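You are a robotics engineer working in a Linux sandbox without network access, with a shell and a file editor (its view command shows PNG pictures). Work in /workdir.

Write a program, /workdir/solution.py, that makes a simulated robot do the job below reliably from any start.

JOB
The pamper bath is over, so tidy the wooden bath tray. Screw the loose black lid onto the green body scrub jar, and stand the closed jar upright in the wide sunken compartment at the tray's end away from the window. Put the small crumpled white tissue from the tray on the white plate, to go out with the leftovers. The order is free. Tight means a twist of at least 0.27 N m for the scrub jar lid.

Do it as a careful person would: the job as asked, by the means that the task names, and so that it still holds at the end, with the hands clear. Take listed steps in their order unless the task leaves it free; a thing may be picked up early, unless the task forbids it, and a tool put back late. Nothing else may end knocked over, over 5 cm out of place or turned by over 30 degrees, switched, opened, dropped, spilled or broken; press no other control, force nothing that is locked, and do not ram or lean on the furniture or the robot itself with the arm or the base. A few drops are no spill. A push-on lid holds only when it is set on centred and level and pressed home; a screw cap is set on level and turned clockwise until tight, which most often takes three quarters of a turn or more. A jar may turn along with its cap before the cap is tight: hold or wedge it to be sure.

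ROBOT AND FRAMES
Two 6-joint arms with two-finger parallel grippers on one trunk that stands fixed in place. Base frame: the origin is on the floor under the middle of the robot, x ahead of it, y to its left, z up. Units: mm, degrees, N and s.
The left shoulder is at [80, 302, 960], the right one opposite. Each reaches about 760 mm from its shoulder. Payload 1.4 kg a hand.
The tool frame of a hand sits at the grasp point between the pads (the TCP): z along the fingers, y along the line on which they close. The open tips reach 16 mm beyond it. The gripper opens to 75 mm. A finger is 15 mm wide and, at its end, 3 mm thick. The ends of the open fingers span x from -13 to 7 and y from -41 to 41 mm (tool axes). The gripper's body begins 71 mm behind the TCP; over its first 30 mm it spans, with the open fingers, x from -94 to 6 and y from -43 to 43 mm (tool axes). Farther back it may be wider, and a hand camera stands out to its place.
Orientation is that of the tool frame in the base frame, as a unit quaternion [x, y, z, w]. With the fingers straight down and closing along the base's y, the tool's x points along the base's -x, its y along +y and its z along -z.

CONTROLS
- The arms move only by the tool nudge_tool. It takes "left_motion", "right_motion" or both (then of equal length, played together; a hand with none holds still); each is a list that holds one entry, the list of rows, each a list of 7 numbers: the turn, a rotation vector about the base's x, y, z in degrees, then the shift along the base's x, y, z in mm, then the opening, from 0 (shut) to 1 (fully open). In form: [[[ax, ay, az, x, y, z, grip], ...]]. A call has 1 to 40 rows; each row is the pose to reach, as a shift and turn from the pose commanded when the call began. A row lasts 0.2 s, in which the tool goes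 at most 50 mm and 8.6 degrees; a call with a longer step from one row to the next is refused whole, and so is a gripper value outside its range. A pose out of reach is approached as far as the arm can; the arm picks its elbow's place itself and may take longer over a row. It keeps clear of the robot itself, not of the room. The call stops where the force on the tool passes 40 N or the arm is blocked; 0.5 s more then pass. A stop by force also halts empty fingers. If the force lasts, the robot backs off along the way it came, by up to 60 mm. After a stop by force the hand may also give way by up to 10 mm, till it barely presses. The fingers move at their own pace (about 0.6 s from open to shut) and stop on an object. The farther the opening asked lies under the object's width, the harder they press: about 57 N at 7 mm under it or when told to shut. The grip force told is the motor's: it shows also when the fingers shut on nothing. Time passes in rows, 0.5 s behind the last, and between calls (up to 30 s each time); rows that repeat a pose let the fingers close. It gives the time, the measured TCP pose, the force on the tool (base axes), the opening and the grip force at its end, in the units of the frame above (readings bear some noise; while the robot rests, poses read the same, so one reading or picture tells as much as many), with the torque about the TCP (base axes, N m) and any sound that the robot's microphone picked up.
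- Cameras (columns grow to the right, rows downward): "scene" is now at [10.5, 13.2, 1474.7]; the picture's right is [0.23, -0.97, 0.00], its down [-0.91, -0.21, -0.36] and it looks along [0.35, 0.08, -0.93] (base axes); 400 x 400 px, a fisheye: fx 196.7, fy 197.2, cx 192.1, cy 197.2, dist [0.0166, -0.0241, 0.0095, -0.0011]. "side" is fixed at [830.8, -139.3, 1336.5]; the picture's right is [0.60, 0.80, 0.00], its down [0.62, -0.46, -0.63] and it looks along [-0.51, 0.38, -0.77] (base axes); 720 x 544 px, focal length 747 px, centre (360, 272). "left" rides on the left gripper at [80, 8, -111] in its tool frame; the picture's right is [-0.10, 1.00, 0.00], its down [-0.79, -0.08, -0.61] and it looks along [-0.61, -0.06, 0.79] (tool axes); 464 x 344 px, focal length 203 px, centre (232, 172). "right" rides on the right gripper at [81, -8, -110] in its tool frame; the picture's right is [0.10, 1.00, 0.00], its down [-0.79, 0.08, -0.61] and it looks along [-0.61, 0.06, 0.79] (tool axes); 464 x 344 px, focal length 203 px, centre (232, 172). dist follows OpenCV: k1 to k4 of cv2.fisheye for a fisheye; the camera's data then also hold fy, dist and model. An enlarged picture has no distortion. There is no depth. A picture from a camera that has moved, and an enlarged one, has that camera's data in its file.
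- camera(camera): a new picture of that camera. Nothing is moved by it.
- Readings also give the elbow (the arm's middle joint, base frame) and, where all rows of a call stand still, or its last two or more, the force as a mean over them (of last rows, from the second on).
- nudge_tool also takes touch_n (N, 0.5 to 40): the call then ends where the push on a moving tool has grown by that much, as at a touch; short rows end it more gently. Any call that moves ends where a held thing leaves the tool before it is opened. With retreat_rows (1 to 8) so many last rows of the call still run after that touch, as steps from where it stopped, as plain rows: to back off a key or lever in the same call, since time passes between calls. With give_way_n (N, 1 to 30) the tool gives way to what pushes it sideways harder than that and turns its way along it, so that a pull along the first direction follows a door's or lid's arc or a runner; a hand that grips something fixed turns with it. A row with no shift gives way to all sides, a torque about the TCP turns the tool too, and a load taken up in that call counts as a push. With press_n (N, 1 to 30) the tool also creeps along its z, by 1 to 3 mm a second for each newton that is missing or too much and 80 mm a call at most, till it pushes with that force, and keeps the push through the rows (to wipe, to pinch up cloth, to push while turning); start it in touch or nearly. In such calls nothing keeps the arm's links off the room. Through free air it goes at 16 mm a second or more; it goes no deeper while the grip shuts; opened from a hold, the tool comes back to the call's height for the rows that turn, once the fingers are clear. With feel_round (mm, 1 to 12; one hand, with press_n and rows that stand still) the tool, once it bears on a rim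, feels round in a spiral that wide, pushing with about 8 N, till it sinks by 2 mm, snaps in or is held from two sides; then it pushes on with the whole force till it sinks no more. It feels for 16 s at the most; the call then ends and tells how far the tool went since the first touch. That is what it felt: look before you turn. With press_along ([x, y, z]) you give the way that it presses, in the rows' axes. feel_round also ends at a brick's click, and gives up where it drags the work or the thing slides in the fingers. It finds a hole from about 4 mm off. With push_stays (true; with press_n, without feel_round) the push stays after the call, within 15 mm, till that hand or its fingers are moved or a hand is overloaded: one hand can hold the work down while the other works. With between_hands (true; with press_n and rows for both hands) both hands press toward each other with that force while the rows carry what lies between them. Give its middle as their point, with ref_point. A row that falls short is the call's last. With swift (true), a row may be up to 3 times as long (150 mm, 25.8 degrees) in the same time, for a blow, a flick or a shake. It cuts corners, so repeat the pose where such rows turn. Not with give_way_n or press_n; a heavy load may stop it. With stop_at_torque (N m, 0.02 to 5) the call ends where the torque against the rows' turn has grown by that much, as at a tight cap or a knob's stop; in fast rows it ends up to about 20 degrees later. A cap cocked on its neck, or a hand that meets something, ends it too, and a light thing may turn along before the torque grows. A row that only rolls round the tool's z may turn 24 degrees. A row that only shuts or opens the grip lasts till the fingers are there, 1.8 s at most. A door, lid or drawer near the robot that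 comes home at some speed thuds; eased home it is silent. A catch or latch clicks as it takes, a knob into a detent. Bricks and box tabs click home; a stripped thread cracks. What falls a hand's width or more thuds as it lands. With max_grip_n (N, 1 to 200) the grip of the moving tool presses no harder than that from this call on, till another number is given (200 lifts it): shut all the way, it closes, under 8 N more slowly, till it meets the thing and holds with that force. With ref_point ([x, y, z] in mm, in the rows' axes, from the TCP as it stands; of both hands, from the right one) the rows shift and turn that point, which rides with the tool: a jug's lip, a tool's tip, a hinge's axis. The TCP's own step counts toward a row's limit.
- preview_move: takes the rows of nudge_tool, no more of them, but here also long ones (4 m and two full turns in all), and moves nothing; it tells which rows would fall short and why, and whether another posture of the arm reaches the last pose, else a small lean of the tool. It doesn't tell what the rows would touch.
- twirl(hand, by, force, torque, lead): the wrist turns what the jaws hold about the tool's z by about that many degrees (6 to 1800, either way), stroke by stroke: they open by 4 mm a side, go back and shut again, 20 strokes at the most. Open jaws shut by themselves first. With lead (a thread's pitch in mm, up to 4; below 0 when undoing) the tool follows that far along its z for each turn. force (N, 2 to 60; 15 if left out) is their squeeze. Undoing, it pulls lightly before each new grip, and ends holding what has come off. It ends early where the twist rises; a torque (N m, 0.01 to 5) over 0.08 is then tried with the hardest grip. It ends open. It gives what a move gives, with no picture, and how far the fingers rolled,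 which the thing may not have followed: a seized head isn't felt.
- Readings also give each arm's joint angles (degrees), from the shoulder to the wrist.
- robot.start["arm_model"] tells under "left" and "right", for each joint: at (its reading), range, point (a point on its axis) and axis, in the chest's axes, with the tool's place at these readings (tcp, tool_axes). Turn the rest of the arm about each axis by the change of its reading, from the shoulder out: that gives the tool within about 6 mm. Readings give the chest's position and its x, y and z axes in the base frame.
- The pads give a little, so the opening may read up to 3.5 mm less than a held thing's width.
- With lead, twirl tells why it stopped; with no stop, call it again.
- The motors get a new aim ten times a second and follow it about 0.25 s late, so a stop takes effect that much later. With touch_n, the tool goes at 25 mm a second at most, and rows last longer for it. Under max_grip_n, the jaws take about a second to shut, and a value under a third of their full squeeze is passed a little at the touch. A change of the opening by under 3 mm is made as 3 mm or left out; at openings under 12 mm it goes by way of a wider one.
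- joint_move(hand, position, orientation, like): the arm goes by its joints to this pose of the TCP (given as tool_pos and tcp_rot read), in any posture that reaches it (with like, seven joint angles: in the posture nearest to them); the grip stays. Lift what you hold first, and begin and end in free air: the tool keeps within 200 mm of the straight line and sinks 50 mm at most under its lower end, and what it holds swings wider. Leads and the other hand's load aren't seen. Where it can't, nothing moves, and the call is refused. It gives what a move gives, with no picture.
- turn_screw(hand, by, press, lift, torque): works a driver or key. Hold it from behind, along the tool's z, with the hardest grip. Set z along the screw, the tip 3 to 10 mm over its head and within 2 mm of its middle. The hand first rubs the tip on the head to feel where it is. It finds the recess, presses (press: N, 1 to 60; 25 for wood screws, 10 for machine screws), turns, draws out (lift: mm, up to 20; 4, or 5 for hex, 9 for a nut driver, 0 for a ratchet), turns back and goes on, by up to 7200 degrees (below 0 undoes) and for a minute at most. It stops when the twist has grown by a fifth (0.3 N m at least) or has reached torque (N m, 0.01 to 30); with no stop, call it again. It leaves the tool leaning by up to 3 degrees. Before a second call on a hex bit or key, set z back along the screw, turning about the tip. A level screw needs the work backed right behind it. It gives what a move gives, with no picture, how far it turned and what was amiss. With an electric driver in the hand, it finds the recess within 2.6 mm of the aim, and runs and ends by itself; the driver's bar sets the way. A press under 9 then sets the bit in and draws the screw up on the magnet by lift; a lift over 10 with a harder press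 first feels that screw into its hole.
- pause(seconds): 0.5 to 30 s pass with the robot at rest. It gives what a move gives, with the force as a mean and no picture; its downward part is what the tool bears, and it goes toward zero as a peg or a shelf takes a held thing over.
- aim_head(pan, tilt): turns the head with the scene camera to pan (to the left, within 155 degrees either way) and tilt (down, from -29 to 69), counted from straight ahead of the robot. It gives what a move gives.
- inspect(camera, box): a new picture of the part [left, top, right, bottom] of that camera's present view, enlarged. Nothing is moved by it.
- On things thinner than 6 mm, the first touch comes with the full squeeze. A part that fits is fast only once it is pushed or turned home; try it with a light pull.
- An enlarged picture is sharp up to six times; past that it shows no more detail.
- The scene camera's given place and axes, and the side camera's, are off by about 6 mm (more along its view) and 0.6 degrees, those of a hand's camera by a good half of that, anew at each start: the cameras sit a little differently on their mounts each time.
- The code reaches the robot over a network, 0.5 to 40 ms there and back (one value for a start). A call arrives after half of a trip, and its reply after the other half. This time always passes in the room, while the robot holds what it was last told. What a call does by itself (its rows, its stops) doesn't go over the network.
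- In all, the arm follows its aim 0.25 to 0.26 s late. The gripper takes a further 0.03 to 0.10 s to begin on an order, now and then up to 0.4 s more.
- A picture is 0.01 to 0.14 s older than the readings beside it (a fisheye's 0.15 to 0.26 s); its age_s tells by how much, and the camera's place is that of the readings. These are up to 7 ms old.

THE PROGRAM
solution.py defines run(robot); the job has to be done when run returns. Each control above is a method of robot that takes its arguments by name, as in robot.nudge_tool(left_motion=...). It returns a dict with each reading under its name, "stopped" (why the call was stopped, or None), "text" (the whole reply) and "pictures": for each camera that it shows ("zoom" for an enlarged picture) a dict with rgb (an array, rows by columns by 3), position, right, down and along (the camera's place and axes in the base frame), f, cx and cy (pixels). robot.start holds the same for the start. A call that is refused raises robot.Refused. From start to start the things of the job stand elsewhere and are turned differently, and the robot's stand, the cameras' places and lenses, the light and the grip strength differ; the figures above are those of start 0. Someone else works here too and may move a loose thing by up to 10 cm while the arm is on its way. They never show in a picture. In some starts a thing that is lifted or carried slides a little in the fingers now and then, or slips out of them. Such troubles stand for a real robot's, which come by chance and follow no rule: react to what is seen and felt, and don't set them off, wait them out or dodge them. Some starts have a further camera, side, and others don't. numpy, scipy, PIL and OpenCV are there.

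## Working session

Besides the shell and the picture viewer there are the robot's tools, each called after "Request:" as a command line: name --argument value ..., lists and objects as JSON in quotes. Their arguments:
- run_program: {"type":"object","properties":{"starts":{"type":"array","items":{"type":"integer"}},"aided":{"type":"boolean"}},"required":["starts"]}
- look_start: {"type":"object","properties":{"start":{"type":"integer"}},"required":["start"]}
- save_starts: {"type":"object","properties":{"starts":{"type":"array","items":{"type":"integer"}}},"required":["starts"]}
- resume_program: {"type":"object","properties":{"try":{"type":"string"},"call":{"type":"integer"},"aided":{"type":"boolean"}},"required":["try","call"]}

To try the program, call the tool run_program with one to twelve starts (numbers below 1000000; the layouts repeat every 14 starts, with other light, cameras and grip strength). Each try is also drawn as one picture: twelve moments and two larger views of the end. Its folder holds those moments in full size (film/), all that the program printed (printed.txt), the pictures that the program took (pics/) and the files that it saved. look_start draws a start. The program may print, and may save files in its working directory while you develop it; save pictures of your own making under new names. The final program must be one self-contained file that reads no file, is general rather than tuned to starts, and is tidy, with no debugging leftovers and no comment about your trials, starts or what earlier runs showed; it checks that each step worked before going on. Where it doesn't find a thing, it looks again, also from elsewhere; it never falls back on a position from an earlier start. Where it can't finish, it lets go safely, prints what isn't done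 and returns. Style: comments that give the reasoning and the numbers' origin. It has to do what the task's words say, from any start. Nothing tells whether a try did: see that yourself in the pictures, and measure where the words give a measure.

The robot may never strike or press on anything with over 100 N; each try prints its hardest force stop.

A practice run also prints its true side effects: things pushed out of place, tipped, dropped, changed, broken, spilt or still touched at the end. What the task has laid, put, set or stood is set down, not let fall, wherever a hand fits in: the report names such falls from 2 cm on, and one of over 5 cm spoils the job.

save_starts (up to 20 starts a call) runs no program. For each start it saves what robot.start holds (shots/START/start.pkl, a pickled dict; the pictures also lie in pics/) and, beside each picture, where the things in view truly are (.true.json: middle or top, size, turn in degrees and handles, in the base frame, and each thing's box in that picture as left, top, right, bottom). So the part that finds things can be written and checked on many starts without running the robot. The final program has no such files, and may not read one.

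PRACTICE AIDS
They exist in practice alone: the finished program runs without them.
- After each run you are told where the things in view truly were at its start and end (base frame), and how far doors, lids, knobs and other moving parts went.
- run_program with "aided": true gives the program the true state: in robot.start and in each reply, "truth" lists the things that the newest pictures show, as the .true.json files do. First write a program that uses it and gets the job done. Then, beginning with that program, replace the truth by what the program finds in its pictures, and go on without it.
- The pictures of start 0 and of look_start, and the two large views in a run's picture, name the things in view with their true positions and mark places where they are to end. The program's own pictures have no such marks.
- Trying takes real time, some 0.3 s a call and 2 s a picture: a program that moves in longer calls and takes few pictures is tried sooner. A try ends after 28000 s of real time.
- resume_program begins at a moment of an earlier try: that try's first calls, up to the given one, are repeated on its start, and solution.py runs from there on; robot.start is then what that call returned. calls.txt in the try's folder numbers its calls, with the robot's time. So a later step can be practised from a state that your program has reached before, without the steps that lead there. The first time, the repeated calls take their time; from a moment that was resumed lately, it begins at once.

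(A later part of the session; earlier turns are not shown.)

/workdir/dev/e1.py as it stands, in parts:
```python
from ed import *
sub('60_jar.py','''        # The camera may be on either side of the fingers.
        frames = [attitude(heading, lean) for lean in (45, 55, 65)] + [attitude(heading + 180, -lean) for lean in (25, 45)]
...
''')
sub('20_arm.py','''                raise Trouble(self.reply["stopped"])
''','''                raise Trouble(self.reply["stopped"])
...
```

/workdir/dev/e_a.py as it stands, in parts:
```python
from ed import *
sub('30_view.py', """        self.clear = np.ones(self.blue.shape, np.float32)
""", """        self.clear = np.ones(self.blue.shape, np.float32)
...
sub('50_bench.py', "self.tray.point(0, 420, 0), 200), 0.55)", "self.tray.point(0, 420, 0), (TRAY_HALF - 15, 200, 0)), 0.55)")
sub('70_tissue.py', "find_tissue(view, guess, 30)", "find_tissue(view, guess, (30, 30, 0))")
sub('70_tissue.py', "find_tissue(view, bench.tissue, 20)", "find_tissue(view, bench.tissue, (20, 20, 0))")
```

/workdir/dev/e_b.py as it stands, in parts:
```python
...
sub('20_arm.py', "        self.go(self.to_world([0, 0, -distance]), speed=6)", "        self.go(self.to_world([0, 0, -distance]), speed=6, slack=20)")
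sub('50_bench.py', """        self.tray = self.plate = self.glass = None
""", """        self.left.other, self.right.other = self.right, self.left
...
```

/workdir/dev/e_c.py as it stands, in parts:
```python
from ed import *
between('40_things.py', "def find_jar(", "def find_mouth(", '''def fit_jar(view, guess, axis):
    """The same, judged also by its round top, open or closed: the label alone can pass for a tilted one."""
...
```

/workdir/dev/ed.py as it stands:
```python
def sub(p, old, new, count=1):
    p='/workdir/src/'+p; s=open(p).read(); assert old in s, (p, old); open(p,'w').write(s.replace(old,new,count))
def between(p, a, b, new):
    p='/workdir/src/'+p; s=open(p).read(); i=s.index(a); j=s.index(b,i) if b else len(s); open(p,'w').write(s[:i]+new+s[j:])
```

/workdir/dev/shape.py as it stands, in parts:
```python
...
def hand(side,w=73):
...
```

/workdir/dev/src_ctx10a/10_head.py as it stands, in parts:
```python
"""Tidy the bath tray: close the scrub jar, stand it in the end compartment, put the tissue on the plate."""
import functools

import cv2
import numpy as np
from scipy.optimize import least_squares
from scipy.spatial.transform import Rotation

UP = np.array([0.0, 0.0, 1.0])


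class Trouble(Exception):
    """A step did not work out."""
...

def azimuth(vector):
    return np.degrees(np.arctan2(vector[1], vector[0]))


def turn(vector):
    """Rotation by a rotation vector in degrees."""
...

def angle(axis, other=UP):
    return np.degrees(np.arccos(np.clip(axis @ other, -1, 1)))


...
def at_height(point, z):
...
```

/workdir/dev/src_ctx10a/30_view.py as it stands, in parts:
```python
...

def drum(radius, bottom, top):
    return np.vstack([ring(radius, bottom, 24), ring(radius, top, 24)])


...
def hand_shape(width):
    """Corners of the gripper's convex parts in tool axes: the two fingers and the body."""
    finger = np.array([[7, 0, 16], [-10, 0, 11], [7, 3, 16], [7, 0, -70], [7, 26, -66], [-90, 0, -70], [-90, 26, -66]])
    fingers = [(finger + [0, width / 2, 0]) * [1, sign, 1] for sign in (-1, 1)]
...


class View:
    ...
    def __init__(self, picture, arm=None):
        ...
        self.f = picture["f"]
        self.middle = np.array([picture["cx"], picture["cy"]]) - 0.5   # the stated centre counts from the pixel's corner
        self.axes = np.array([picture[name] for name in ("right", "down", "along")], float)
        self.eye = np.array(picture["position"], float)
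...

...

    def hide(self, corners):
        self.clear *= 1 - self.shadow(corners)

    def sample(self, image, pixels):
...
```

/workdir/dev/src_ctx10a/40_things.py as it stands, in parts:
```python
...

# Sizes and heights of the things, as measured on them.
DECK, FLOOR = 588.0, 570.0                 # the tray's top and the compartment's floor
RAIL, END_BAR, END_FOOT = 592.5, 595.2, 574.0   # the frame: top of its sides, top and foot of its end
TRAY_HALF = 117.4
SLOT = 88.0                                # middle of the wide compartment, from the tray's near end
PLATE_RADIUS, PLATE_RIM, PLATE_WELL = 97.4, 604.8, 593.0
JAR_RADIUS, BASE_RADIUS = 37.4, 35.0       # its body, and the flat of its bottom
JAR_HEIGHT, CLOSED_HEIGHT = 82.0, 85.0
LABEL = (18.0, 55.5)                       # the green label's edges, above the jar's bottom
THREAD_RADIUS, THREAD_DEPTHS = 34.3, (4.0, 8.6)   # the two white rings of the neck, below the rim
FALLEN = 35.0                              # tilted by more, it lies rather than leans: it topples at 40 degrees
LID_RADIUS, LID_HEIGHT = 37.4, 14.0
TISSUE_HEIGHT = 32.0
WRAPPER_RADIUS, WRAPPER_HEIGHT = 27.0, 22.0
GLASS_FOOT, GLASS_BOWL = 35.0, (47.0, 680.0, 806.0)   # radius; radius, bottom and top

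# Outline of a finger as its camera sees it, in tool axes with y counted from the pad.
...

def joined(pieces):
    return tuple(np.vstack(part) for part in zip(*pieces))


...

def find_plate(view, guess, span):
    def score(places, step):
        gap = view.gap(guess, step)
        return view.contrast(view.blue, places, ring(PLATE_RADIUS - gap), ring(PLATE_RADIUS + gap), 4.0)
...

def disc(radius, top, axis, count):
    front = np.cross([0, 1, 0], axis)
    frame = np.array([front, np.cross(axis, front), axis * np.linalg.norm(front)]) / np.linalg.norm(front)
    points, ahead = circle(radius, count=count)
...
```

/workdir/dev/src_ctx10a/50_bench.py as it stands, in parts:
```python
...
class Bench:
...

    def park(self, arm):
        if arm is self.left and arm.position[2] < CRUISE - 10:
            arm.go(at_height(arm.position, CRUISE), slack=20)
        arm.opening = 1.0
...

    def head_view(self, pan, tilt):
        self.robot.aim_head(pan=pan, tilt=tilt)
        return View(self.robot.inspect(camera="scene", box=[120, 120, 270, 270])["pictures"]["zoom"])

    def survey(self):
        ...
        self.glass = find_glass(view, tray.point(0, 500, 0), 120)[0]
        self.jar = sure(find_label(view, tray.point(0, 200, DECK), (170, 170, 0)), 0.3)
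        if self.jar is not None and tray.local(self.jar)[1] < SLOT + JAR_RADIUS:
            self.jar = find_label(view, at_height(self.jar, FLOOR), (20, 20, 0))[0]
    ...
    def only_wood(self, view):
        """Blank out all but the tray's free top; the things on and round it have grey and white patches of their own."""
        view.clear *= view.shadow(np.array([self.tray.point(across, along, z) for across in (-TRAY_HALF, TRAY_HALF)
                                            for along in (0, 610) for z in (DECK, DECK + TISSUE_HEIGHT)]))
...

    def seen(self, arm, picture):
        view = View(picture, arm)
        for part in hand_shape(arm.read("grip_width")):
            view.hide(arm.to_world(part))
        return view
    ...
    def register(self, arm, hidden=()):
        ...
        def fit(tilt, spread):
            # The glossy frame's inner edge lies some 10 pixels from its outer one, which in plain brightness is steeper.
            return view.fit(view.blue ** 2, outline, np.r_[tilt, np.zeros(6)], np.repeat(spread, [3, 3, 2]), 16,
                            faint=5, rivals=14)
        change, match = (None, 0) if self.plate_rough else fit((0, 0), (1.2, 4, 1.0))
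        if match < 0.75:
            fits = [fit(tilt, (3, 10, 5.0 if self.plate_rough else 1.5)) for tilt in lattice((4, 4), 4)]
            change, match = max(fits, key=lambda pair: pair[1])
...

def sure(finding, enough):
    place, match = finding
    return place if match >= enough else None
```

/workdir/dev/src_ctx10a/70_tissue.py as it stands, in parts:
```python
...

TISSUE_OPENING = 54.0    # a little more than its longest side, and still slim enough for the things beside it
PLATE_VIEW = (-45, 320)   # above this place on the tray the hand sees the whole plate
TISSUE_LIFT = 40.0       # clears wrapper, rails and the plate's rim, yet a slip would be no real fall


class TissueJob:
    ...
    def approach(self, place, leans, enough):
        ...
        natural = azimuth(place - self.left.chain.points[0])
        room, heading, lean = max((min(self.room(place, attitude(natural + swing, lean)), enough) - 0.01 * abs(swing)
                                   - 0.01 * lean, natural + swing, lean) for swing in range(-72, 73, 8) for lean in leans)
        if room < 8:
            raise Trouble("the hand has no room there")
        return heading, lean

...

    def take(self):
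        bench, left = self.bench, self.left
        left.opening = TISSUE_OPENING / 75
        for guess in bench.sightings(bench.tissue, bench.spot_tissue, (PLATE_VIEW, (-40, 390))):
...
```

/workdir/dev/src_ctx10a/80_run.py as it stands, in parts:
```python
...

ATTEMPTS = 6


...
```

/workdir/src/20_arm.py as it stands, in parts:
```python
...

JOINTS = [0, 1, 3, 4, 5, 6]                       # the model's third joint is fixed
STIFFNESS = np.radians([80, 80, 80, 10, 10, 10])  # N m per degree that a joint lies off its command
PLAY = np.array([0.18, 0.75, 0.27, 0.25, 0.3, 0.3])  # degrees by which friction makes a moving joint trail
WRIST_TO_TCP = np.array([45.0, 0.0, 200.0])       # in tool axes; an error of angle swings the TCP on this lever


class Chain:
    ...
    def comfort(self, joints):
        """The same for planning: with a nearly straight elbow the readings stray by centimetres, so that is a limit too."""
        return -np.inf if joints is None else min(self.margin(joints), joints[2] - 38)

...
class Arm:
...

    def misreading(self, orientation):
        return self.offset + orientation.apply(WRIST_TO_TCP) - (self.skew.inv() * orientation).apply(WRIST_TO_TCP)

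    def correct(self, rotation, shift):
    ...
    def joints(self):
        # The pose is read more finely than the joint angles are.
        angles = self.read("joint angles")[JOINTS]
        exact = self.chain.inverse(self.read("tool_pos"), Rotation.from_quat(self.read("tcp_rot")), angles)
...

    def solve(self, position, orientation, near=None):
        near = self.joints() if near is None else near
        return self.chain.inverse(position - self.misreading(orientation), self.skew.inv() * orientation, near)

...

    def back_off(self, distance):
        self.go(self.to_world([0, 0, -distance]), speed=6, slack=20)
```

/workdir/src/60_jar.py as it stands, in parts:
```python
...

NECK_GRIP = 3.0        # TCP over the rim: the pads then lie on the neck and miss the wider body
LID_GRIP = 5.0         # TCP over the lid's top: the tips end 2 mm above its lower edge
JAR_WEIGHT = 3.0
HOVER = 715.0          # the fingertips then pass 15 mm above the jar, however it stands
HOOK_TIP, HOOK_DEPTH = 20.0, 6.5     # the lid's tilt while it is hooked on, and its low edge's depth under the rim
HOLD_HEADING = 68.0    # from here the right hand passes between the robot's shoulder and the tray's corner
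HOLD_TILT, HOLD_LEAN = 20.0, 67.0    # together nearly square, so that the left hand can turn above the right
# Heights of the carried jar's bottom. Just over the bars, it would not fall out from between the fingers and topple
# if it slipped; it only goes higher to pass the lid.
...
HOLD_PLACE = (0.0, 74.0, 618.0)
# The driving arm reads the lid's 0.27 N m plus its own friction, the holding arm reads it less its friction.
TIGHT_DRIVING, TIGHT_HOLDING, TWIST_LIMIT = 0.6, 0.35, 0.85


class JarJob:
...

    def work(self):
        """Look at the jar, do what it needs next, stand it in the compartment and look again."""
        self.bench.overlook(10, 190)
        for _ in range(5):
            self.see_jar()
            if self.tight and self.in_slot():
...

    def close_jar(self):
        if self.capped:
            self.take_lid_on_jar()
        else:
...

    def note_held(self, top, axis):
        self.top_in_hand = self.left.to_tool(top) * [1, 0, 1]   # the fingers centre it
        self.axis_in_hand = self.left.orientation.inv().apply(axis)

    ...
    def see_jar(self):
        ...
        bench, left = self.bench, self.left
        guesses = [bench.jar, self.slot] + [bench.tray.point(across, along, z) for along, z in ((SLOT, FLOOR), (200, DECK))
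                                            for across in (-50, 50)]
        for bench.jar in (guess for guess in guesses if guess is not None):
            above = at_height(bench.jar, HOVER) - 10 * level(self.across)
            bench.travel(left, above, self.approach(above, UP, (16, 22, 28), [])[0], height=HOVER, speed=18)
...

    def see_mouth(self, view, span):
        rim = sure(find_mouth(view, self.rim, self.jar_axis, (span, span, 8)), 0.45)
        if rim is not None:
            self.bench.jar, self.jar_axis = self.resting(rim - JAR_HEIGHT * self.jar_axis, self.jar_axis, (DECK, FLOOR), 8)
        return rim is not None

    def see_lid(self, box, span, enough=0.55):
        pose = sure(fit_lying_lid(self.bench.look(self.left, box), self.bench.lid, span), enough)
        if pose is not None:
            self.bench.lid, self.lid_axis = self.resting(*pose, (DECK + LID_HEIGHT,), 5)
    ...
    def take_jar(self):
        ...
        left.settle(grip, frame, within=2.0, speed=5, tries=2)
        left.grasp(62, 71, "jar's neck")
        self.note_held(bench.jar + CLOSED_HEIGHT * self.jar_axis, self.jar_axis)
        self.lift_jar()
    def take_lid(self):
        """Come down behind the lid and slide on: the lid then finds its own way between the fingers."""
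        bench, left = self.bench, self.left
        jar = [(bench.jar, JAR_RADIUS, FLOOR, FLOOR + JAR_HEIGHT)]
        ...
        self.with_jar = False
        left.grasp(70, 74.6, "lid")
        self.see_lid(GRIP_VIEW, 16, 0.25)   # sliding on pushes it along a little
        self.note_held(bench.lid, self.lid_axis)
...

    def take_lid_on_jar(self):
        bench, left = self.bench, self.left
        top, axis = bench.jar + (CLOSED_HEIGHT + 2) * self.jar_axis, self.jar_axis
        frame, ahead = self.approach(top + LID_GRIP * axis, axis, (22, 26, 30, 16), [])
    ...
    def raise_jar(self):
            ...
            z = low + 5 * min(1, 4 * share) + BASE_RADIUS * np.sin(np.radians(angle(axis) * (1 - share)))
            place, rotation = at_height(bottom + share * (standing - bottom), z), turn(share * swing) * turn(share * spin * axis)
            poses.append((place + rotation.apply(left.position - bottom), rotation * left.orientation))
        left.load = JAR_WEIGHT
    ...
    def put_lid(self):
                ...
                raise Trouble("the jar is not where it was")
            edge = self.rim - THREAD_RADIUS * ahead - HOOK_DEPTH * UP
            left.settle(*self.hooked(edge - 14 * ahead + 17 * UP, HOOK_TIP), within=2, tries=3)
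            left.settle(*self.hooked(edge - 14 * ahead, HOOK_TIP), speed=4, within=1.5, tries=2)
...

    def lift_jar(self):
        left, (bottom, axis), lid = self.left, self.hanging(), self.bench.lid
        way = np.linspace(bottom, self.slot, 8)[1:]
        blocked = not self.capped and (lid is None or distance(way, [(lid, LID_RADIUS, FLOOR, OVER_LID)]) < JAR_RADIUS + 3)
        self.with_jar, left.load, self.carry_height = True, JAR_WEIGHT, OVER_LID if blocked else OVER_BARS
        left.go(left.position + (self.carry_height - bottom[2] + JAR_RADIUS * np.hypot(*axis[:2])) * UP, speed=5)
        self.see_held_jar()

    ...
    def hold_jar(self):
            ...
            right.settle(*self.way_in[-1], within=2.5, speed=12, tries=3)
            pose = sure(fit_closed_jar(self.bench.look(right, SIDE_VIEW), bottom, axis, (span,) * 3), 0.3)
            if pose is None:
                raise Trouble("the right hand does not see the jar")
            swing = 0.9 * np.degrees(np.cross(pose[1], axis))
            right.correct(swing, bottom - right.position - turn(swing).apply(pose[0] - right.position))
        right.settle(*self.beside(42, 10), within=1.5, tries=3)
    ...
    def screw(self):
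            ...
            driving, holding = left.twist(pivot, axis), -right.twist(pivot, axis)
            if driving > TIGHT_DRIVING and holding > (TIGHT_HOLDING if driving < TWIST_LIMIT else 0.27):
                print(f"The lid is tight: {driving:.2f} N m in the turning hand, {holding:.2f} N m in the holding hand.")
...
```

```bash
cd /workdir/dev; for i in 100 353 898 969 1163 1181 1307 1382 1442 1527; do sed -n ${i}p ../solution.py; done; cat > e2.py <<'E'
from ed import *
# ---- head
sub('10_head.py','''"""Tidy the bath tray: close the scrub jar, stand it in the end compartment, put the tissue on the plate."""
''','''"""Tidy the bath tray: close the scrub jar, stand it in the end compartment, put the tissue on the plate.

The head finds the tray and the things on it roughly. The arms' readings are off by more than the job allows, so
before each step a hand's camera corrects them against the tray's rails and the plate, and then looks closely at the
thing to be handled. Things are found by laying their known outlines on the picture; a "match" is the share of such
an outline that lies on real edges, and each step asks for clearly more of it than clutter gives.

A step that goes wrong raises Trouble. The hands then put down what they hold, and the work goes on from what a new
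look shows. Units are mm, degrees, N and N m, in the base frame unless said otherwise.
"""
''')
sub('10_head.py','''def azimuth(vector):
''','''def azimuth(vector):
    """Degrees anticlockwise from straight ahead, as seen from above."""
''')
sub('10_head.py','''def angle(axis, other=UP):
''','''def angle(axis, other=UP):
    """Degrees between two unit vectors."""
''')
# ---- arm
sub('20_arm.py','''JOINTS = [0, 1, 3, 4, 5, 6]                       # the model's third joint is fixed
STIFFNESS = np.radians([80, 80, 80, 10, 10, 10])  # N m per degree that a joint lies off its command
PLAY = np.array([0.18, 0.75, 0.27, 0.25, 0.3, 0.3])  # degrees by which friction makes a moving joint trail
WRIST_TO_TCP = np.array([45.0, 0.0, 200.0])       # in tool axes; an error of angle swings the TCP on this lever
''','''JOINTS = [0, 1, 3, 4, 5, 6]                   # the model's third joint is fixed
WRIST_TO_TCP = np.array([45.0, 0.0, 200.0])   # from the model, in tool axes; an error of angle swings this lever
# The joints act as springs with friction. Both are measured from how far a joint's reading lies off its command:
STIFFNESS = np.radians([80, 80, 80, 10, 10, 10])      # N m per degree, under a known load
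PLAY = np.array([0.18, 0.75, 0.27, 0.25, 0.3, 0.3])   # degrees by which it trails while it moves
''')
sub('20_arm.py','''        """The same for planning: with a nearly straight elbow the readings stray by centimetres, so that is a limit too."""
''','''        """The same for planning: with the elbow nearly straight the readings stray by centimetres, so that is out."""
''')
sub('20_arm.py','''    def misreading(self, orientation):
''','''    def misreading(self, orientation):
        """How far the TCP truly lies from its reading when the tool is turned like this."""
''')
sub('20_arm.py','''        # The pose is read more finely than the joint angles are.
''','''        """The present joint angles, worked out from the pose, which is read more finely."""
''')
sub('20_arm.py','''    def solve(self, position, orientation, near=None):
''','''    def solve(self, position, orientation, near=None):
        """Joint readings at which the tool truly has this pose, or None."""
''')
sub('20_arm.py','''    def back_off(self, distance):
''','''    def back_off(self, distance):
        """Draw the hand back along its fingers."""
''')
# ---- view
sub('30_view.py','''def drum(radius, bottom, top):
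''','''def drum(radius, bottom, top):
    """Corners of an upright cylinder round the origin."""
''')
sub('30_view.py','''        self.middle = np.array([picture["cx"], picture["cy"]]) - 0.5   # the stated centre counts from the pixel's corner
''','''        self.middle = np.array([picture["cx"], picture["cy"]]) - 0.5   # it is stated from the pixel's corner
''')
sub('30_view.py','''    """Corners of the gripper's convex parts in tool axes: the two fingers and the body."""
''','''    """Corners of the gripper's convex parts in tool axes, two fingers and the body: its stated size, a little more."""
''')
sub('30_view.py','''    def hide(self, corners):
''','''    def hide(self, corners):
        """Leave what this convex body covers out of all searches."""
''')
# ---- things
sub('40_things.py','''# Sizes and heights of the things, as measured on them.
DECK, FLOOR = 588.0, 570.0                 # the tray's top and the compartment's floor
RAIL, END_BAR, END_FOOT = 592.5, 595.2, 574.0   # the frame: top of its sides, top and foot of its end
TRAY_HALF = 117.4
SLOT = 88.0                                # middle of the wide compartment, from the tray's near end
PLATE_RADIUS, PLATE_RIM, PLATE_WELL = 97.4, 604.8, 593.0
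JAR_RADIUS, BASE_RADIUS = 37.4, 35.0       # its body, and the flat of its bottom
JAR_HEIGHT, CLOSED_HEIGHT = 82.0, 85.0
LABEL = (18.0, 55.5)                       # the green label's edges, above the jar's bottom
THREAD_RADIUS, THREAD_DEPTHS = 34.3, (4.0, 8.6)   # the two white rings of the neck, below the rim
FALLEN = 35.0                              # tilted by more, it lies rather than leans: it topples at 40 degrees
LID_RADIUS, LID_HEIGHT = 37.4, 14.0
TISSUE_HEIGHT = 32.0
WRAPPER_RADIUS, WRAPPER_HEIGHT = 27.0, 22.0
GLASS_FOOT, GLASS_BOWL = 35.0, (47.0, 680.0, 806.0)   # radius; radius, bottom and top
''','''# Sizes of the things and heights above the floor, measured on them in the cameras' pictures.
DECK, FLOOR = 588.0, 570.0                            # the tray's top and the compartment's floor
RAIL, END_BAR, END_FOOT = 592.5, 595.2, 574.0         # the frame: top of its sides, top and foot of its end
TRAY_HALF = 117.4                                     # half its width
SLOT = 88.0                                           # middle of the wide compartment, from the tray's near end
PLATE_RADIUS, PLATE_RIM, PLATE_WELL = 97.4, 604.8, 593.0
JAR_RADIUS, BASE_RADIUS = 37.4, 35.0                  # its body, and the flat of its bottom
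JAR_HEIGHT, CLOSED_HEIGHT = 82.0, 85.0
LABEL = (18.0, 55.5)                                  # the green label's edges, above the jar's bottom
THREAD_RADIUS, THREAD_DEPTHS = 34.3, (4.0, 8.6)       # the two white rings of the neck, below the rim
FALLEN = 35.0                                         # the jar topples at atan(35 / 41) = 40 degrees
LID_RADIUS, LID_HEIGHT = 37.4, 14.0
TISSUE_HEIGHT = 32.0
WRAPPER_RADIUS, WRAPPER_HEIGHT = 27.0, 22.0
GLASS_FOOT, GLASS_BOWL = 35.0, (47.0, 680.0, 806.0)   # radius; radius, bottom and top
''')
sub('40_things.py','''def joined(pieces):
''','''def joined(pieces):
    """One outline made of several."""
''')
sub('40_things.py','''def find_plate(view, guess, span):
''','''def find_plate(view, guess, span):
    """Middle of the plate's rim, which is lighter than all round it."""
''')
sub('40_things.py','''def disc(radius, top, axis, count):
''','''def disc(radius, top, axis, count):
    """Outline of a circle round `top`, square to the axis."""
''')
# ---- bench
sub('50_bench.py','''    def park(self, arm):
''','''    def park(self, arm):
        """Take the open hand away from the tray."""
''')
sub('50_bench.py','''    def head_view(self, pan, tilt):
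''','''    def head_view(self, pan, tilt):
        """The middle of the head's picture; enlarged, it is free of the fisheye's distortion."""
''')
sub('50_bench.py','''    def seen(self, arm, picture):
        view = View(picture, arm)
''','''    def seen(self, arm, picture):
        """The view that this picture of the hand's camera gives."""
        view = View(picture, arm)
''')
sub('50_bench.py','''        """Blank out all but the tray's free top; the things on and round it have grey and white patches of their own."""
''','''        """Blank out all but the tray's free top; the things on and round it have grey and white patches too."""
''')
sub('50_bench.py','''            # The glossy frame's inner edge lies some 10 pixels from its outer one, which in plain brightness is steeper.
''','''            # The glossy frame's inner edge is some 10 pixels from the outer one, but less steep in plain brightness.
''')
sub('50_bench.py','''def sure(finding, enough):
''','''def sure(finding, enough):
    """What was found, if it matches well enough."""
''')
sub('50_bench.py','''        if match < 0.75:
            fits''','''        if match < 0.75:   # the hand may be up to 8 degrees off, too far for a single fit to find its way
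            fits''')
sub('50_bench.py','''        self.jar = sure(find_label(view, tray.point(0, 200, DECK), (170, 170, 0)), 0.3)
''','''        # Jar and lid belong on the robot's side of the plate; what the head misses, the hand searches for later.
        self.jar = sure(find_label(view, tray.point(0, 200, DECK), (170, 170, 0)), 0.3)
''')
# ---- jar
sub('60_jar.py','''NECK_GRIP = 3.0        # TCP over the rim: the pads then lie on the neck and miss the wider body
LID_GRIP = 5.0         # TCP over the lid's top: the tips end 2 mm above its lower edge
JAR_WEIGHT = 3.0
HOVER = 715.0          # the fingertips then pass 15 mm above the jar, however it stands
HOOK_TIP, HOOK_DEPTH = 20.0, 6.5     # the lid's tilt while it is hooked on, and its low edge's depth under the rim
HOLD_HEADING = 68.0    # from here the right hand passes between the robot's shoulder and the tray's corner
HOLD_TILT, HOLD_LEAN = 20.0, 67.0    # together nearly square, so that the left hand can turn above the right
''','''NECK_GRIP = 3.0       # TCP over the rim: the pads then lie on the neck and miss the wider body
LID_GRIP = 5.0        # TCP over the lid's top: the tips end 2 mm above its lower edge
JAR_WEIGHT = 3.0      # some 250 ml of scrub and the jar itself
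HOVER = 715.0         # the fingertips then pass 15 mm above the jar, however it stands
HOLD_HEADING = 68.0   # from here the right hand passes between the robot's shoulder and the tray's corner
HOOK_TIP, HOOK_DEPTH = 20.0, 6.5    # the lid's tilt while it is hooked on, and its low edge's depth under the rim
HOLD_TILT, HOLD_LEAN = 20.0, 67.0   # together nearly square, so that the left hand can turn above the right
''')
sub('60_jar.py','''# The driving arm reads the lid's 0.27 N m plus its own friction, the holding arm reads it less its friction.
TIGHT_DRIVING, TIGHT_HOLDING, TWIST_LIMIT = 0.6, 0.35, 0.85
''','''# The turning arm reads the lid's twist plus its own friction of some 0.15 N m, the holding arm reads it less its
# friction. So the lid's true twist lies between the two, well over the 0.27 N m that count as tight.
TIGHT_TWIST, TIGHT_DRIVING, TIGHT_HOLDING, TWIST_LIMIT = 0.27, 0.6, 0.35, 0.85
''')
sub('60_jar.py','(TIGHT_HOLDING if driving < TWIST_LIMIT else 0.27)','(TIGHT_HOLDING if driving < TWIST_LIMIT else TIGHT_TWIST)')
sub('60_jar.py','''    def close_jar(self):
''','''    def close_jar(self):
        """Put the lid on if need be and tighten it; the closed jar ends hanging in the left hand."""
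''')
sub('60_jar.py','''    def note_held(self, top, axis):
''','''    def note_held(self, top, axis):
        """Remember how the thing sits in the left hand."""
''')
sub('60_jar.py','''        guesses = [bench.jar, self.slot] + [bench.tray.point(across, along, z) for along, z in ((SLOT, FLOOR), (200, DECK))
                                            for across in (-50, 50)]
        for bench.jar in (guess for guess in guesses if guess is not None):
''','''        # Where it is not as last seen, the hand searches the compartment and the tray up to the plate.
        search = [bench.tray.point(across, along, z) for along, z in ((SLOT, FLOOR), (200, DECK)) for across in (-50, 50)]
        for bench.jar in (guess for guess in (bench.jar, self.slot, *search) if guess is not None):
'''.replace("        search = [bench.tray.point(across, along, z) for along, z in ((SLOT, FLOOR), (200, DECK)) for across in (-50, 50)]\n","        search = [bench.tray.point(across, *stretch) for stretch in ((SLOT, FLOOR), (200, DECK)) for across in (-50, 50)]\n"))
sub('60_jar.py','''    def see_mouth(self, view, span):
        rim = sure(find_mouth(view, self.rim, self.jar_axis, (span, span, 8)), 0.45)
        if rim is not None:
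            self.bench.jar, self.jar_axis = self.resting(rim - JAR_HEIGHT * self.jar_axis, self.jar_axis, (DECK, FLOOR), 8)
''','''    def see_mouth(self, view, span):
        """Whether the open jar is within `span` of where it was; its place is then brought up to date."""
        axis = self.jar_axis
        rim = sure(find_mouth(view, self.rim, axis, (span, span, 8)), 0.45)
        if rim is not None:
            self.bench.jar, self.jar_axis = self.resting(rim - JAR_HEIGHT * axis, axis, (DECK, FLOOR), 8)
''')
sub('60_jar.py','''    def see_lid(self, box, span, enough=0.55):
''','''    def see_lid(self, box, span, enough=0.55):
        """The same for the loose lid."""
''')
sub('60_jar.py','''    def take_lid_on_jar(self):
''','''    def take_lid_on_jar(self):
        """Take hold of a lid that already sits on the jar."""
''')
sub('60_jar.py','''            place, rotation = at_height(bottom + share * (standing - bottom), z), turn(share * swing) * turn(share * spin * axis)
''','''            place = at_height(bottom + share * (standing - bottom), z)
            rotation = turn(share * swing) * turn(share * spin * axis)
''')
sub('60_jar.py','''    def lift_jar(self):
        left, (bottom, axis), lid = self.left, self.hanging(), self.bench.lid
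        way = np.linspace(bottom, self.slot, 8)[1:]
        blocked = not self.capped and (lid is None or distance(way, [(lid, LID_RADIUS, FLOOR, OVER_LID)]) < JAR_RADIUS + 3)
        self.with_jar, left.load, self.carry_height = True, JAR_WEIGHT, OVER_LID if blocked else OVER_BARS
''','''    def lift_jar(self):
        """Lift the jar no higher than its way to the compartment needs, and see that it has come along."""
        left, (bottom, axis), lid = self.left, self.hanging(), self.bench.lid
        way = np.linspace(bottom, self.slot, 8)[1:]
        free = self.capped or (lid is not None and distance(way, [(lid, LID_RADIUS, FLOOR, OVER_LID)]) > JAR_RADIUS + 3)
        self.with_jar, left.load, self.carry_height = True, JAR_WEIGHT, OVER_BARS if free else OVER_LID
''')
sub('60_jar.py','(span,) * 3), 0.3)','(span,) * 3), 0.25)')
sub('60_jar.py','''            swing = 0.9 * np.degrees(np.cross(pose[1], axis))
''','''            # The left hand knows where the jar is, so whatever else the picture says is the right hand's own error.
            swing = 0.9 * np.degrees(np.cross(pose[1], axis))
''')
sub('60_jar.py','''        left.grasp(62, 71, "jar's neck")
''','''        left.grasp(62, 71, "jar's neck")   # 69 mm over its thread, less what the pads give
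''')
sub('60_jar.py','''        left.grasp(70, 74.6, "lid")
''','''        left.grasp(70, 74.6, "lid")   # 74.8 mm, less what the pads give
''')
sub('60_jar.py','''        """Come down behind the lid and slide on: the lid then finds its own way between the fingers."""
''','''        """Come down 28 mm behind the lid's middle, where it is narrow enough, and slide on: it then centres itself."""
''')
sub('60_jar.py','''            edge = self.rim - THREAD_RADIUS * ahead - HOOK_DEPTH * UP
''','''            # Going from 14 mm short of the neck to 8 mm past it catches the neck with 4 mm of error either way.
            edge = self.rim - THREAD_RADIUS * ahead - HOOK_DEPTH * UP
''')
# ---- tissue
sub('70_tissue.py','''TISSUE_OPENING = 54.0    # a little more than its longest side, and still slim enough for the things beside it
PLATE_VIEW = (-45, 320)   # above this place on the tray the hand sees the whole plate
TISSUE_LIFT = 40.0       # clears wrapper, rails and the plate's rim, yet a slip would be no real fall
''','''TISSUE_OPENING = 54.0     # a little more than its longest side of 42 mm, and still slim enough for the things beside it
TISSUE_LIFT = 40.0        # clears wrapper, rails and the plate's rim, yet a slip would be no real fall
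PLATE_VIEW = (-45, 320)   # above this place on the tray the hand sees the whole plate
''')
sub('70_tissue.py','''    def work(self):
        bench = self.bench
        bench.overlook(10, 190)
''','''    def work(self):
        """Choose a free spot on the plate, bring the tissue there and see that it lies there."""
        bench = self.bench
        bench.overlook(10, 190)   # rails, end and plate all show here, which fixes the hand's error best
''')
sub('70_tissue.py','''        room, heading, lean = max((min(self.room(place, attitude(natural + swing, lean)), enough) - 0.01 * abs(swing)
                                   - 0.01 * lean, natural + swing, lean) for swing in range(-72, 73, 8) for lean in leans)
        if room < 8:
''','''        room, heading, lean = max(
            (min(self.room(place, attitude(natural + swing, lean)), enough) - 0.01 * (abs(swing) + lean),
             natural + swing, lean) for swing in range(-72, 73, 8) for lean in leans)
        if room < 8:   # about twice what the corrected hand errs by
''')
sub('70_tissue.py','''    def take(self):
''','''    def take(self):
        """Look at the tissue from above, again from the side that it is taken from, and pinch it lightly."""
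''')
sub('80_run.py','''ATTEMPTS = 6
''','''ATTEMPTS = 6   # for each of the two jobs; every one begins with a new look
''')
E
PYTHONPATH=. python3 e2.py; cd ..; ./build; awk 'length>120{print FILENAME": "FNR": "$0}' solution.py
```

```text
        """The same for planning: with a nearly straight elbow the readings stray by centimetres, so that is a limit too."""
        self.middle = np.array([picture["cx"], picture["cy"]]) - 0.5   # the stated centre counts from the pixel's corner
        """Blank out all but the tray's free top; the things on and round it have grey and white patches of their own."""
            # The glossy frame's inner edge lies some 10 pixels from its outer one, which in plain brightness is steeper.
        guesses = [bench.jar, self.slot] + [bench.tray.point(across, along, z) for along, z in ((SLOT, FLOOR), (200, DECK))
            self.bench.jar, self.jar_axis = self.resting(rim - JAR_HEIGHT * self.jar_axis, self.jar_axis, (DECK, FLOOR), 8)
            place, rotation = at_height(bottom + share * (standing - bottom), z), turn(share * swing) * turn(share * spin * axis)
        blocked = not self.capped and (lid is None or distance(way, [(lid, LID_RADIUS, FLOOR, OVER_LID)]) < JAR_RADIUS + 3)
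                print(f"The lid is tight: {driving:.2f} N m in the turning hand, {holding:.2f} N m in the holding hand.")
                                   - 0.01 * lean, natural + swing, lean) for swing in range(-72, 73, 8) for lean in leans)
1675 solution.py
solution.py: 1192:         search = [bench.tray.point(across, *stretch) for stretch in ((SLOT, FLOOR), (200, DECK)) for across in (-50, 50)]
solution.py: 1478:                 print(f"The lid is tight: {driving:.2f} N m in the turning hand, {holding:.2f} N m in the holding hand.")
```

```bash
cd /workdir/dev; cat > e3.py <<'E'
from ed import *
sub('60_jar.py','''        search = [bench.tray.point(across, *stretch) for stretch in ((SLOT, FLOOR), (200, DECK)) for across in (-50, 50)]
''','''        search = [bench.tray.point(across, *place) for place in ((SLOT, FLOOR), (200, DECK)) for across in (-50, 50)]
''')
sub('60_jar.py','''{driving:.2f} N m in the turning hand, {holding:.2f} N m in the holding hand."''','''the turning hand reads {driving:.2f} N m, the holding hand {holding:.2f}."''')
E
PYTHONPATH=. python3 e3.py; cd ..; ./build; awk 'length>120{print FILENAME": "FNR": "$0}' solution.py; cp -r src dev/src_ctx10b
```

```text
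1675 solution.py
```

Request:
run_program --starts '[7000,7001,7002,7003,7004,7005,7006]'

```text
start 7000: the program ran to its end; ended at 257 s after 141 calls; force stops 0; side effects: none; picture: runs/060_start7000/film.png
truly, at the start (base frame, mm): body scrub jar middle [399.0, 214.0, 629.0], turned -152.0 degrees; bath tray's end compartment top [368.0, 99.0, 570.0], turned -45.0 degrees; crumpled tissue middle [594.0, 436.0, 604.0], turned -15.0 degrees; snack plate middle [573.0, 273.0, 598.0], turned -45.0 degrees; crumpled wrapper middle [560.0, 399.0, 599.0], turned -35.0 degrees; orange slice middle [651.0, 405.0, 733.0], turned -51.0 degrees; wine glass middle [662.0, 416.0, 697.0], turned -45.0 degrees; lime slice middle [662.0, 417.0, 721.0], turned -50.0 degrees; orange slice middle [672.0, 426.0, 722.0], turned -44.0 degrees; bath tray middle [590.0, 321.0, 580.0], turned -45.0 degrees; chocolate bar middle [621.0, 306.0, 604.0], turned -56.0 degrees; cheese slice middle [606.0, 235.0, 606.0], turned -33.0 degrees; cheese slice middle [605.0, 236.0, 602.0], turned -38.0 degrees; scrub jar lid middle [481.0, 142.0, 595.0], turned -45.0 degrees; soap bar middle [752.0, 397.0, 610.0], turned -48.0 degrees; soap dish middle [752.0, 397.0, 593.0], turned -48.0 degrees
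truly, at the end (base frame, mm): body scrub jar middle [363.0, 100.0, 611.0], turned 117.0 degrees; bath tray's end compartment top [368.0, 99.0, 570.0], turned -45.0 degrees; crumpled tissue middle [543.0, 279.0, 609.0], turned 2.0 degrees; snack plate middle [573.0, 273.0, 598.0], turned -45.0 degrees; crumpled wrapper middle [560.0, 399.0, 599.0], turned -35.0 degrees; orange slice middle [651.0, 405.0, 733.0], turned -51.0 degrees; wine glass middle [662.0, 416.0, 697.0], turned -45.0 degrees; lime slice middle [662.0, 417.0, 721.0], turned -50.0 degrees; scrub jar lid middle [363.0, 100.0, 647.0], turned -46.0 degrees
truly, parts that move: wire book rest turns from 0 (shut) to 35 (open) degrees: -0 at the start, -0 to -0 on the way, -0 at the end
The lid is tight: the turning hand reads 0.90 N m, the holding hand 0.69.
Done: closing the scrub jar and standing it in the end compartment.
Done: putting the tissue on the plate.

start 7001: the program ran to its end; ended at 250 s after 136 calls; force stops 0; side effects: none; picture: runs/060_start7001/film.png
truly, at the start (base frame, mm): body scrub jar middle [399.0, 194.0, 629.0], turned -128.0 degrees; bath tray's end compartment top [368.0, 99.0, 570.0], turned -45.0 degrees; crumpled tissue middle [594.0, 436.0, 604.0], turned -15.0 degrees; snack plate middle [573.0, 273.0, 598.0], turned -45.0 degrees; scrub jar lid middle [481.0, 141.0, 595.0], turned -45.0 degrees; orange slice middle [651.0, 404.0, 733.0], turned -52.0 degrees; crumpled wrapper middle [560.0, 399.0, 599.0], turned -35.0 degrees; wine glass middle [662.0, 416.0, 697.0], turned -45.0 degrees; lime slice middle [662.0, 416.0, 721.0], turned -50.0 degrees; bath tray middle [590.0, 321.0, 580.0], turned -45.0 degrees; chocolate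 bar middle [621.0, 306.0, 604.0], turned -56.0 degrees; cheese slice middle [606.0, 235.0, 606.0], turned -33.0 degrees; cheese slice middle [605.0, 236.0, 602.0], turned -38.0 degrees
truly, at the end (base frame, mm): body scrub jar middle [372.0, 99.0, 611.0], turned 142.0 degrees; bath tray's end compartment top [368.0, 99.0, 570.0], turned -45.0 degrees; crumpled tissue middle [558.0, 283.0, 609.0], turned -2.0 degrees; snack plate middle [573.0, 273.0, 598.0], turned -45.0 degrees; crumpled wrapper middle [560.0, 399.0, 599.0], turned -35.0 degrees; orange slice middle [651.0, 404.0, 733.0], turned -52.0 degrees; wine glass middle [662.0, 416.0, 697.0], turned -45.0 degrees; lime slice middle [662.0, 416.0, 721.0], turned -50.0 degrees; scrub jar lid middle [372.0, 99.0, 647.0], turned -44.0 degrees
truly, parts that move: wire book rest turns from 0 (shut) to 35 (open) degrees: -0 at the start, -0 to -0 on the way, -0 at the end
The lid is tight: the turning hand reads 0.86 N m, the holding hand 0.61.
Done: closing the scrub jar and standing it in the end compartment.
Done: putting the tissue on the plate.

start 7002: the program ran to its end; ended at 259 s after 142 calls; force stops 0; side effects: none; picture: runs/060_start7002/film.png
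truly, at the start (base frame, mm): body scrub jar middle [387.0, 204.0, 629.0], turned 30.0 degrees; bath tray's end compartment top [368.0, 99.0, 570.0], turned -45.0 degrees; crumpled tissue middle [594.0, 436.0, 604.0], turned -15.0 degrees; snack plate middle [573.0, 273.0, 598.0], turned -45.0 degrees; orange slice middle [651.0, 404.0, 733.0], turned -52.0 degrees; crumpled wrapper middle [560.0, 399.0, 599.0], turned -35.0 degrees; wine glass middle [662.0, 416.0, 697.0], turned -45.0 degrees; lime slice middle [662.0, 416.0, 721.0], turned -50.0 degrees; orange slice middle [672.0, 426.0, 722.0], turned -44.0 degrees; scrub jar lid middle [481.0, 141.0, 595.0], turned -45.0 degrees; chocolate bar middle [621.0, 306.0, 604.0], turned -56.0 degrees; bath tray middle [590.0, 321.0, 580.0], turned -45.0 degrees; cheese slice middle [606.0, 235.0, 606.0], turned -33.0 degrees; cheese slice middle [605.0, 236.0, 602.0], turned -38.0 degrees
truly, at the end (base frame, mm): body scrub jar middle [364.0, 101.0, 611.0], turned -59.0 degrees; bath tray's end compartment top [368.0, 99.0, 570.0], turned -45.0 degrees; crumpled tissue middle [557.0, 280.0, 609.0], turned -37.0 degrees; snack plate middle [573.0, 273.0, 598.0], turned -45.0 degrees; crumpled wrapper middle [560.0, 399.0, 599.0], turned -35.0 degrees; orange slice middle [651.0, 403.0, 739.0], turned -54.0 degrees; lime slice middle [659.0, 412.0, 723.0], turned -54.0 degrees; wine glass middle [662.0, 416.0, 697.0], turned -45.0 degrees
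truly, parts that move: wire book rest turns from 0 (shut) to 35 (open) degrees: -0 at the start, -0 to -0 on the way, -0 at the end
The lid is tight: the turning hand reads 0.74 N m, the holding hand 0.55.
Done: closing the scrub jar and standing it in the end compartment.
Done: putting the tissue on the plate.

start 7003: the program ran to its end; ended at 258 s after 140 calls; force stops 0; side effects: none; picture: runs/060_start7003/film.png
truly, at the start (base frame, mm): body scrub jar middle [448.0, 166.0, 629.0], turned -51.0 degrees; bath tray's end compartment top [403.0, 64.0, 570.0], turned -45.0 degrees; crumpled tissue middle [629.0, 400.0, 604.0], turned -15.0 degrees; snack plate middle [608.0, 238.0, 598.0], turned -45.0 degrees; scrub jar lid middle [516.0, 106.0, 595.0], turned -45.0 degrees; crumpled wrapper middle [595.0, 363.0, 599.0], turned -35.0 degrees; orange slice middle [687.0, 369.0, 733.0], turned -52.0 degrees; wine glass middle [697.0, 380.0, 697.0], turned -45.0 degrees; lime slice middle [698.0, 381.0, 721.0], turned -50.0 degrees; chocolate bar middle [656.0, 270.0, 604.0], turned -56.0 degrees; cheese slice middle [642.0, 200.0, 606.0], turned -33.0 degrees; bath tray middle [625.0, 286.0, 580.0], turned -45.0 degrees; cheese slice middle [640.0, 201.0, 602.0], turned -38.0 degrees
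truly, at the end (base frame, mm): body scrub jar middle [410.0, 56.0, 611.0], turned -141.0 degrees; bath tray's end compartment top [403.0, 64.0, 570.0], turned -45.0 degrees; crumpled tissue middle [590.0, 246.0, 609.0], turned -38.0 degrees; snack plate middle [608.0, 238.0, 598.0], turned -45.0 degrees; scrub jar lid middle [410.0, 56.0, 647.0], turned -42.0 degrees
truly, parts that move: wire book rest turns from 0 (shut) to 35 (open) degrees: -0 at the start, -0 to -0 on the way, -0 at the end
The lid is tight: the turning hand reads 0.94 N m, the holding hand 0.72.
Done: closing the scrub jar and standing it in the end compartment.
Done: putting the tissue on the plate.

start 7004: the program ran to its end; ended at 266 s after 147 calls; force stops 0; side effects: none; picture: runs/060_start7004/film.png
truly, at the start (base frame, mm): body scrub jar middle [424.0, 167.0, 629.0], turned -65.0 degrees; bath tray's end compartment top [403.0, 64.0, 570.0], turned -45.0 degrees; crumpled tissue middle [629.0, 400.0, 604.0], turned -15.0 degrees; snack plate middle [608.0, 238.0, 598.0], turned -45.0 degrees; scrub jar lid middle [516.0, 106.0, 595.0], turned -45.0 degrees; cheese slice middle [642.0, 200.0, 606.0], turned -33.0 degrees; cheese slice middle [640.0, 201.0, 602.0], turned -38.0 degrees; orange slice middle [687.0, 369.0, 733.0], turned -52.0 degrees; crumpled wrapper middle [595.0, 363.0, 599.0], turned -35.0 degrees; wine glass middle [697.0, 380.0, 697.0], turned -45.0 degrees; lime slice middle [698.0, 381.0, 721.0], turned -50.0 degrees
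truly, at the end (base frame, mm): body scrub jar middle [404.0, 61.0, 611.0], turned -158.0 degrees; bath tray's end compartment top [403.0, 64.0, 570.0], turned -45.0 degrees; crumpled tissue middle [590.0, 245.0, 609.0], turned -14.0 degrees; snack plate middle [608.0, 238.0, 598.0], turned -45.0 degrees; scrub jar lid middle [404.0, 61.0, 647.0], turned -44.0 degrees
truly, parts that move: wire book rest turns from 0 (shut) to 35 (open) degrees: -0 at the start, -0 to -0 on the way, -0 at the end
The lid is tight: the turning hand reads 0.66 N m, the holding hand 0.39.
Done: closing the scrub jar and standing it in the end compartment.
Done: putting the tissue on the plate.

start 7005: the program ran to its end; ended at 358 s after 167 calls; force stops 0; side effects: none; picture: runs/060_start7005/film.png
truly, at the start (base frame, mm): body scrub jar middle [466.0, 151.0, 629.0], turned 169.0 degrees; bath tray's end compartment top [438.0, 28.0, 570.0], turned -45.0 degrees; crumpled tissue middle [665.0, 365.0, 604.0], turned -15.0 degrees; snack plate middle [643.0, 202.0, 598.0], turned -45.0 degrees; crumpled wrapper middle [631.0, 328.0, 599.0], turned -35.0 degrees; orange slice middle [722.0, 334.0, 733.0], turned -52.0 degrees; wine glass middle [733.0, 345.0, 697.0], turned -45.0 degrees; scrub jar lid middle [552.0, 71.0, 595.0], turned -45.0 degrees; lime slice middle [733.0, 346.0, 721.0], turned -50.0 degrees; orange slice middle [743.0, 355.0, 722.0], turned -44.0 degrees; chocolate bar middle [691.0, 235.0, 604.0], turned -56.0 degrees; bath tray middle [660.0, 250.0, 580.0], turned -45.0 degrees; cheese slice middle [677.0, 165.0, 606.0], turned -33.0 degrees; cheese slice middle [675.0, 165.0, 602.0], turned -38.0 degrees
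truly, at the end (base frame, mm): body scrub jar middle [439.0, 24.0, 611.0], turned 68.0 degrees; bath tray's end compartment top [438.0, 28.0, 570.0], turned -45.0 degrees; crumpled tissue middle [636.0, 210.0, 609.0], turned -3.0 degrees; snack plate middle [644.0, 202.0, 598.0], turned -45.0 degrees; scrub jar lid middle [439.0, 24.0, 648.0], turned -45.0 degrees
truly, parts that move: wire book rest turns from 0 (shut) to 35 (open) degrees: -0 at the start, -0 to -0 on the way, -0 at the end
Trouble: the left hand missed the jar's top.
The lid is tight: the turning hand reads 0.60 N m, the holding hand 0.36.
Done: closing the scrub jar and standing it in the end compartment.
Done: putting the tissue on the plate.

start 7006: the program ran to its end; ended at 308 s after 169 calls; force stops 0; side effects: none; picture: runs/060_start7006/film.png
truly, at the start (base frame, mm): body scrub jar middle [486.0, 141.0, 629.0], turned 140.0 degrees; bath tray's end compartment top [438.0, 28.0, 570.0], turned -45.0 degrees; crumpled tissue middle [665.0, 365.0, 604.0], turned -15.0 degrees; snack plate middle [643.0, 202.0, 598.0], turned -45.0 degrees; orange slice middle [722.0, 334.0, 733.0], turned -52.0 degrees; wine glass middle [733.0, 345.0, 697.0], turned -45.0 degrees; lime slice middle [733.0, 346.0, 721.0], turned -50.0 degrees; crumpled wrapper middle [631.0, 328.0, 599.0], turned -35.0 degrees; orange slice middle [743.0, 355.0, 722.0], turned -44.0 degrees; scrub jar lid middle [552.0, 71.0, 595.0], turned -45.0 degrees; chocolate bar middle [691.0, 235.0, 604.0], turned -56.0 degrees; cheese slice middle [677.0, 165.0, 606.0], turned -33.0 degrees; bath tray middle [660.0, 250.0, 580.0], turned -45.0 degrees; cheese slice middle [675.0, 165.0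, 602.0], turned -38.0 degrees
truly, at the end (base frame, mm): body scrub jar middle [439.0, 30.0, 611.0], turned 42.0 degrees; bath tray's end compartment top [438.0, 28.0, 570.0], turned -45.0 degrees; crumpled tissue middle [631.0, 204.0, 609.0], turned -9.0 degrees; snack plate middle [643.0, 202.0, 598.0], turned -45.0 degrees; scrub jar lid middle [439.0, 30.0, 647.0], turned -44.0 degrees
truly, parts that move: wire book rest turns from 0 (shut) to 35 (open) degrees: -0 at the start, -0 to -0 on the way, -0 at the end
Trouble: stopped in row 8 (left hand): the held thing left the tool; the commanded pose is now the measured one.
The lid is tight: the turning hand reads 0.63 N m, the holding hand 0.52.
Done: closing the scrub jar and standing it in the end compartment.
Done: putting the tissue on the plate.
```

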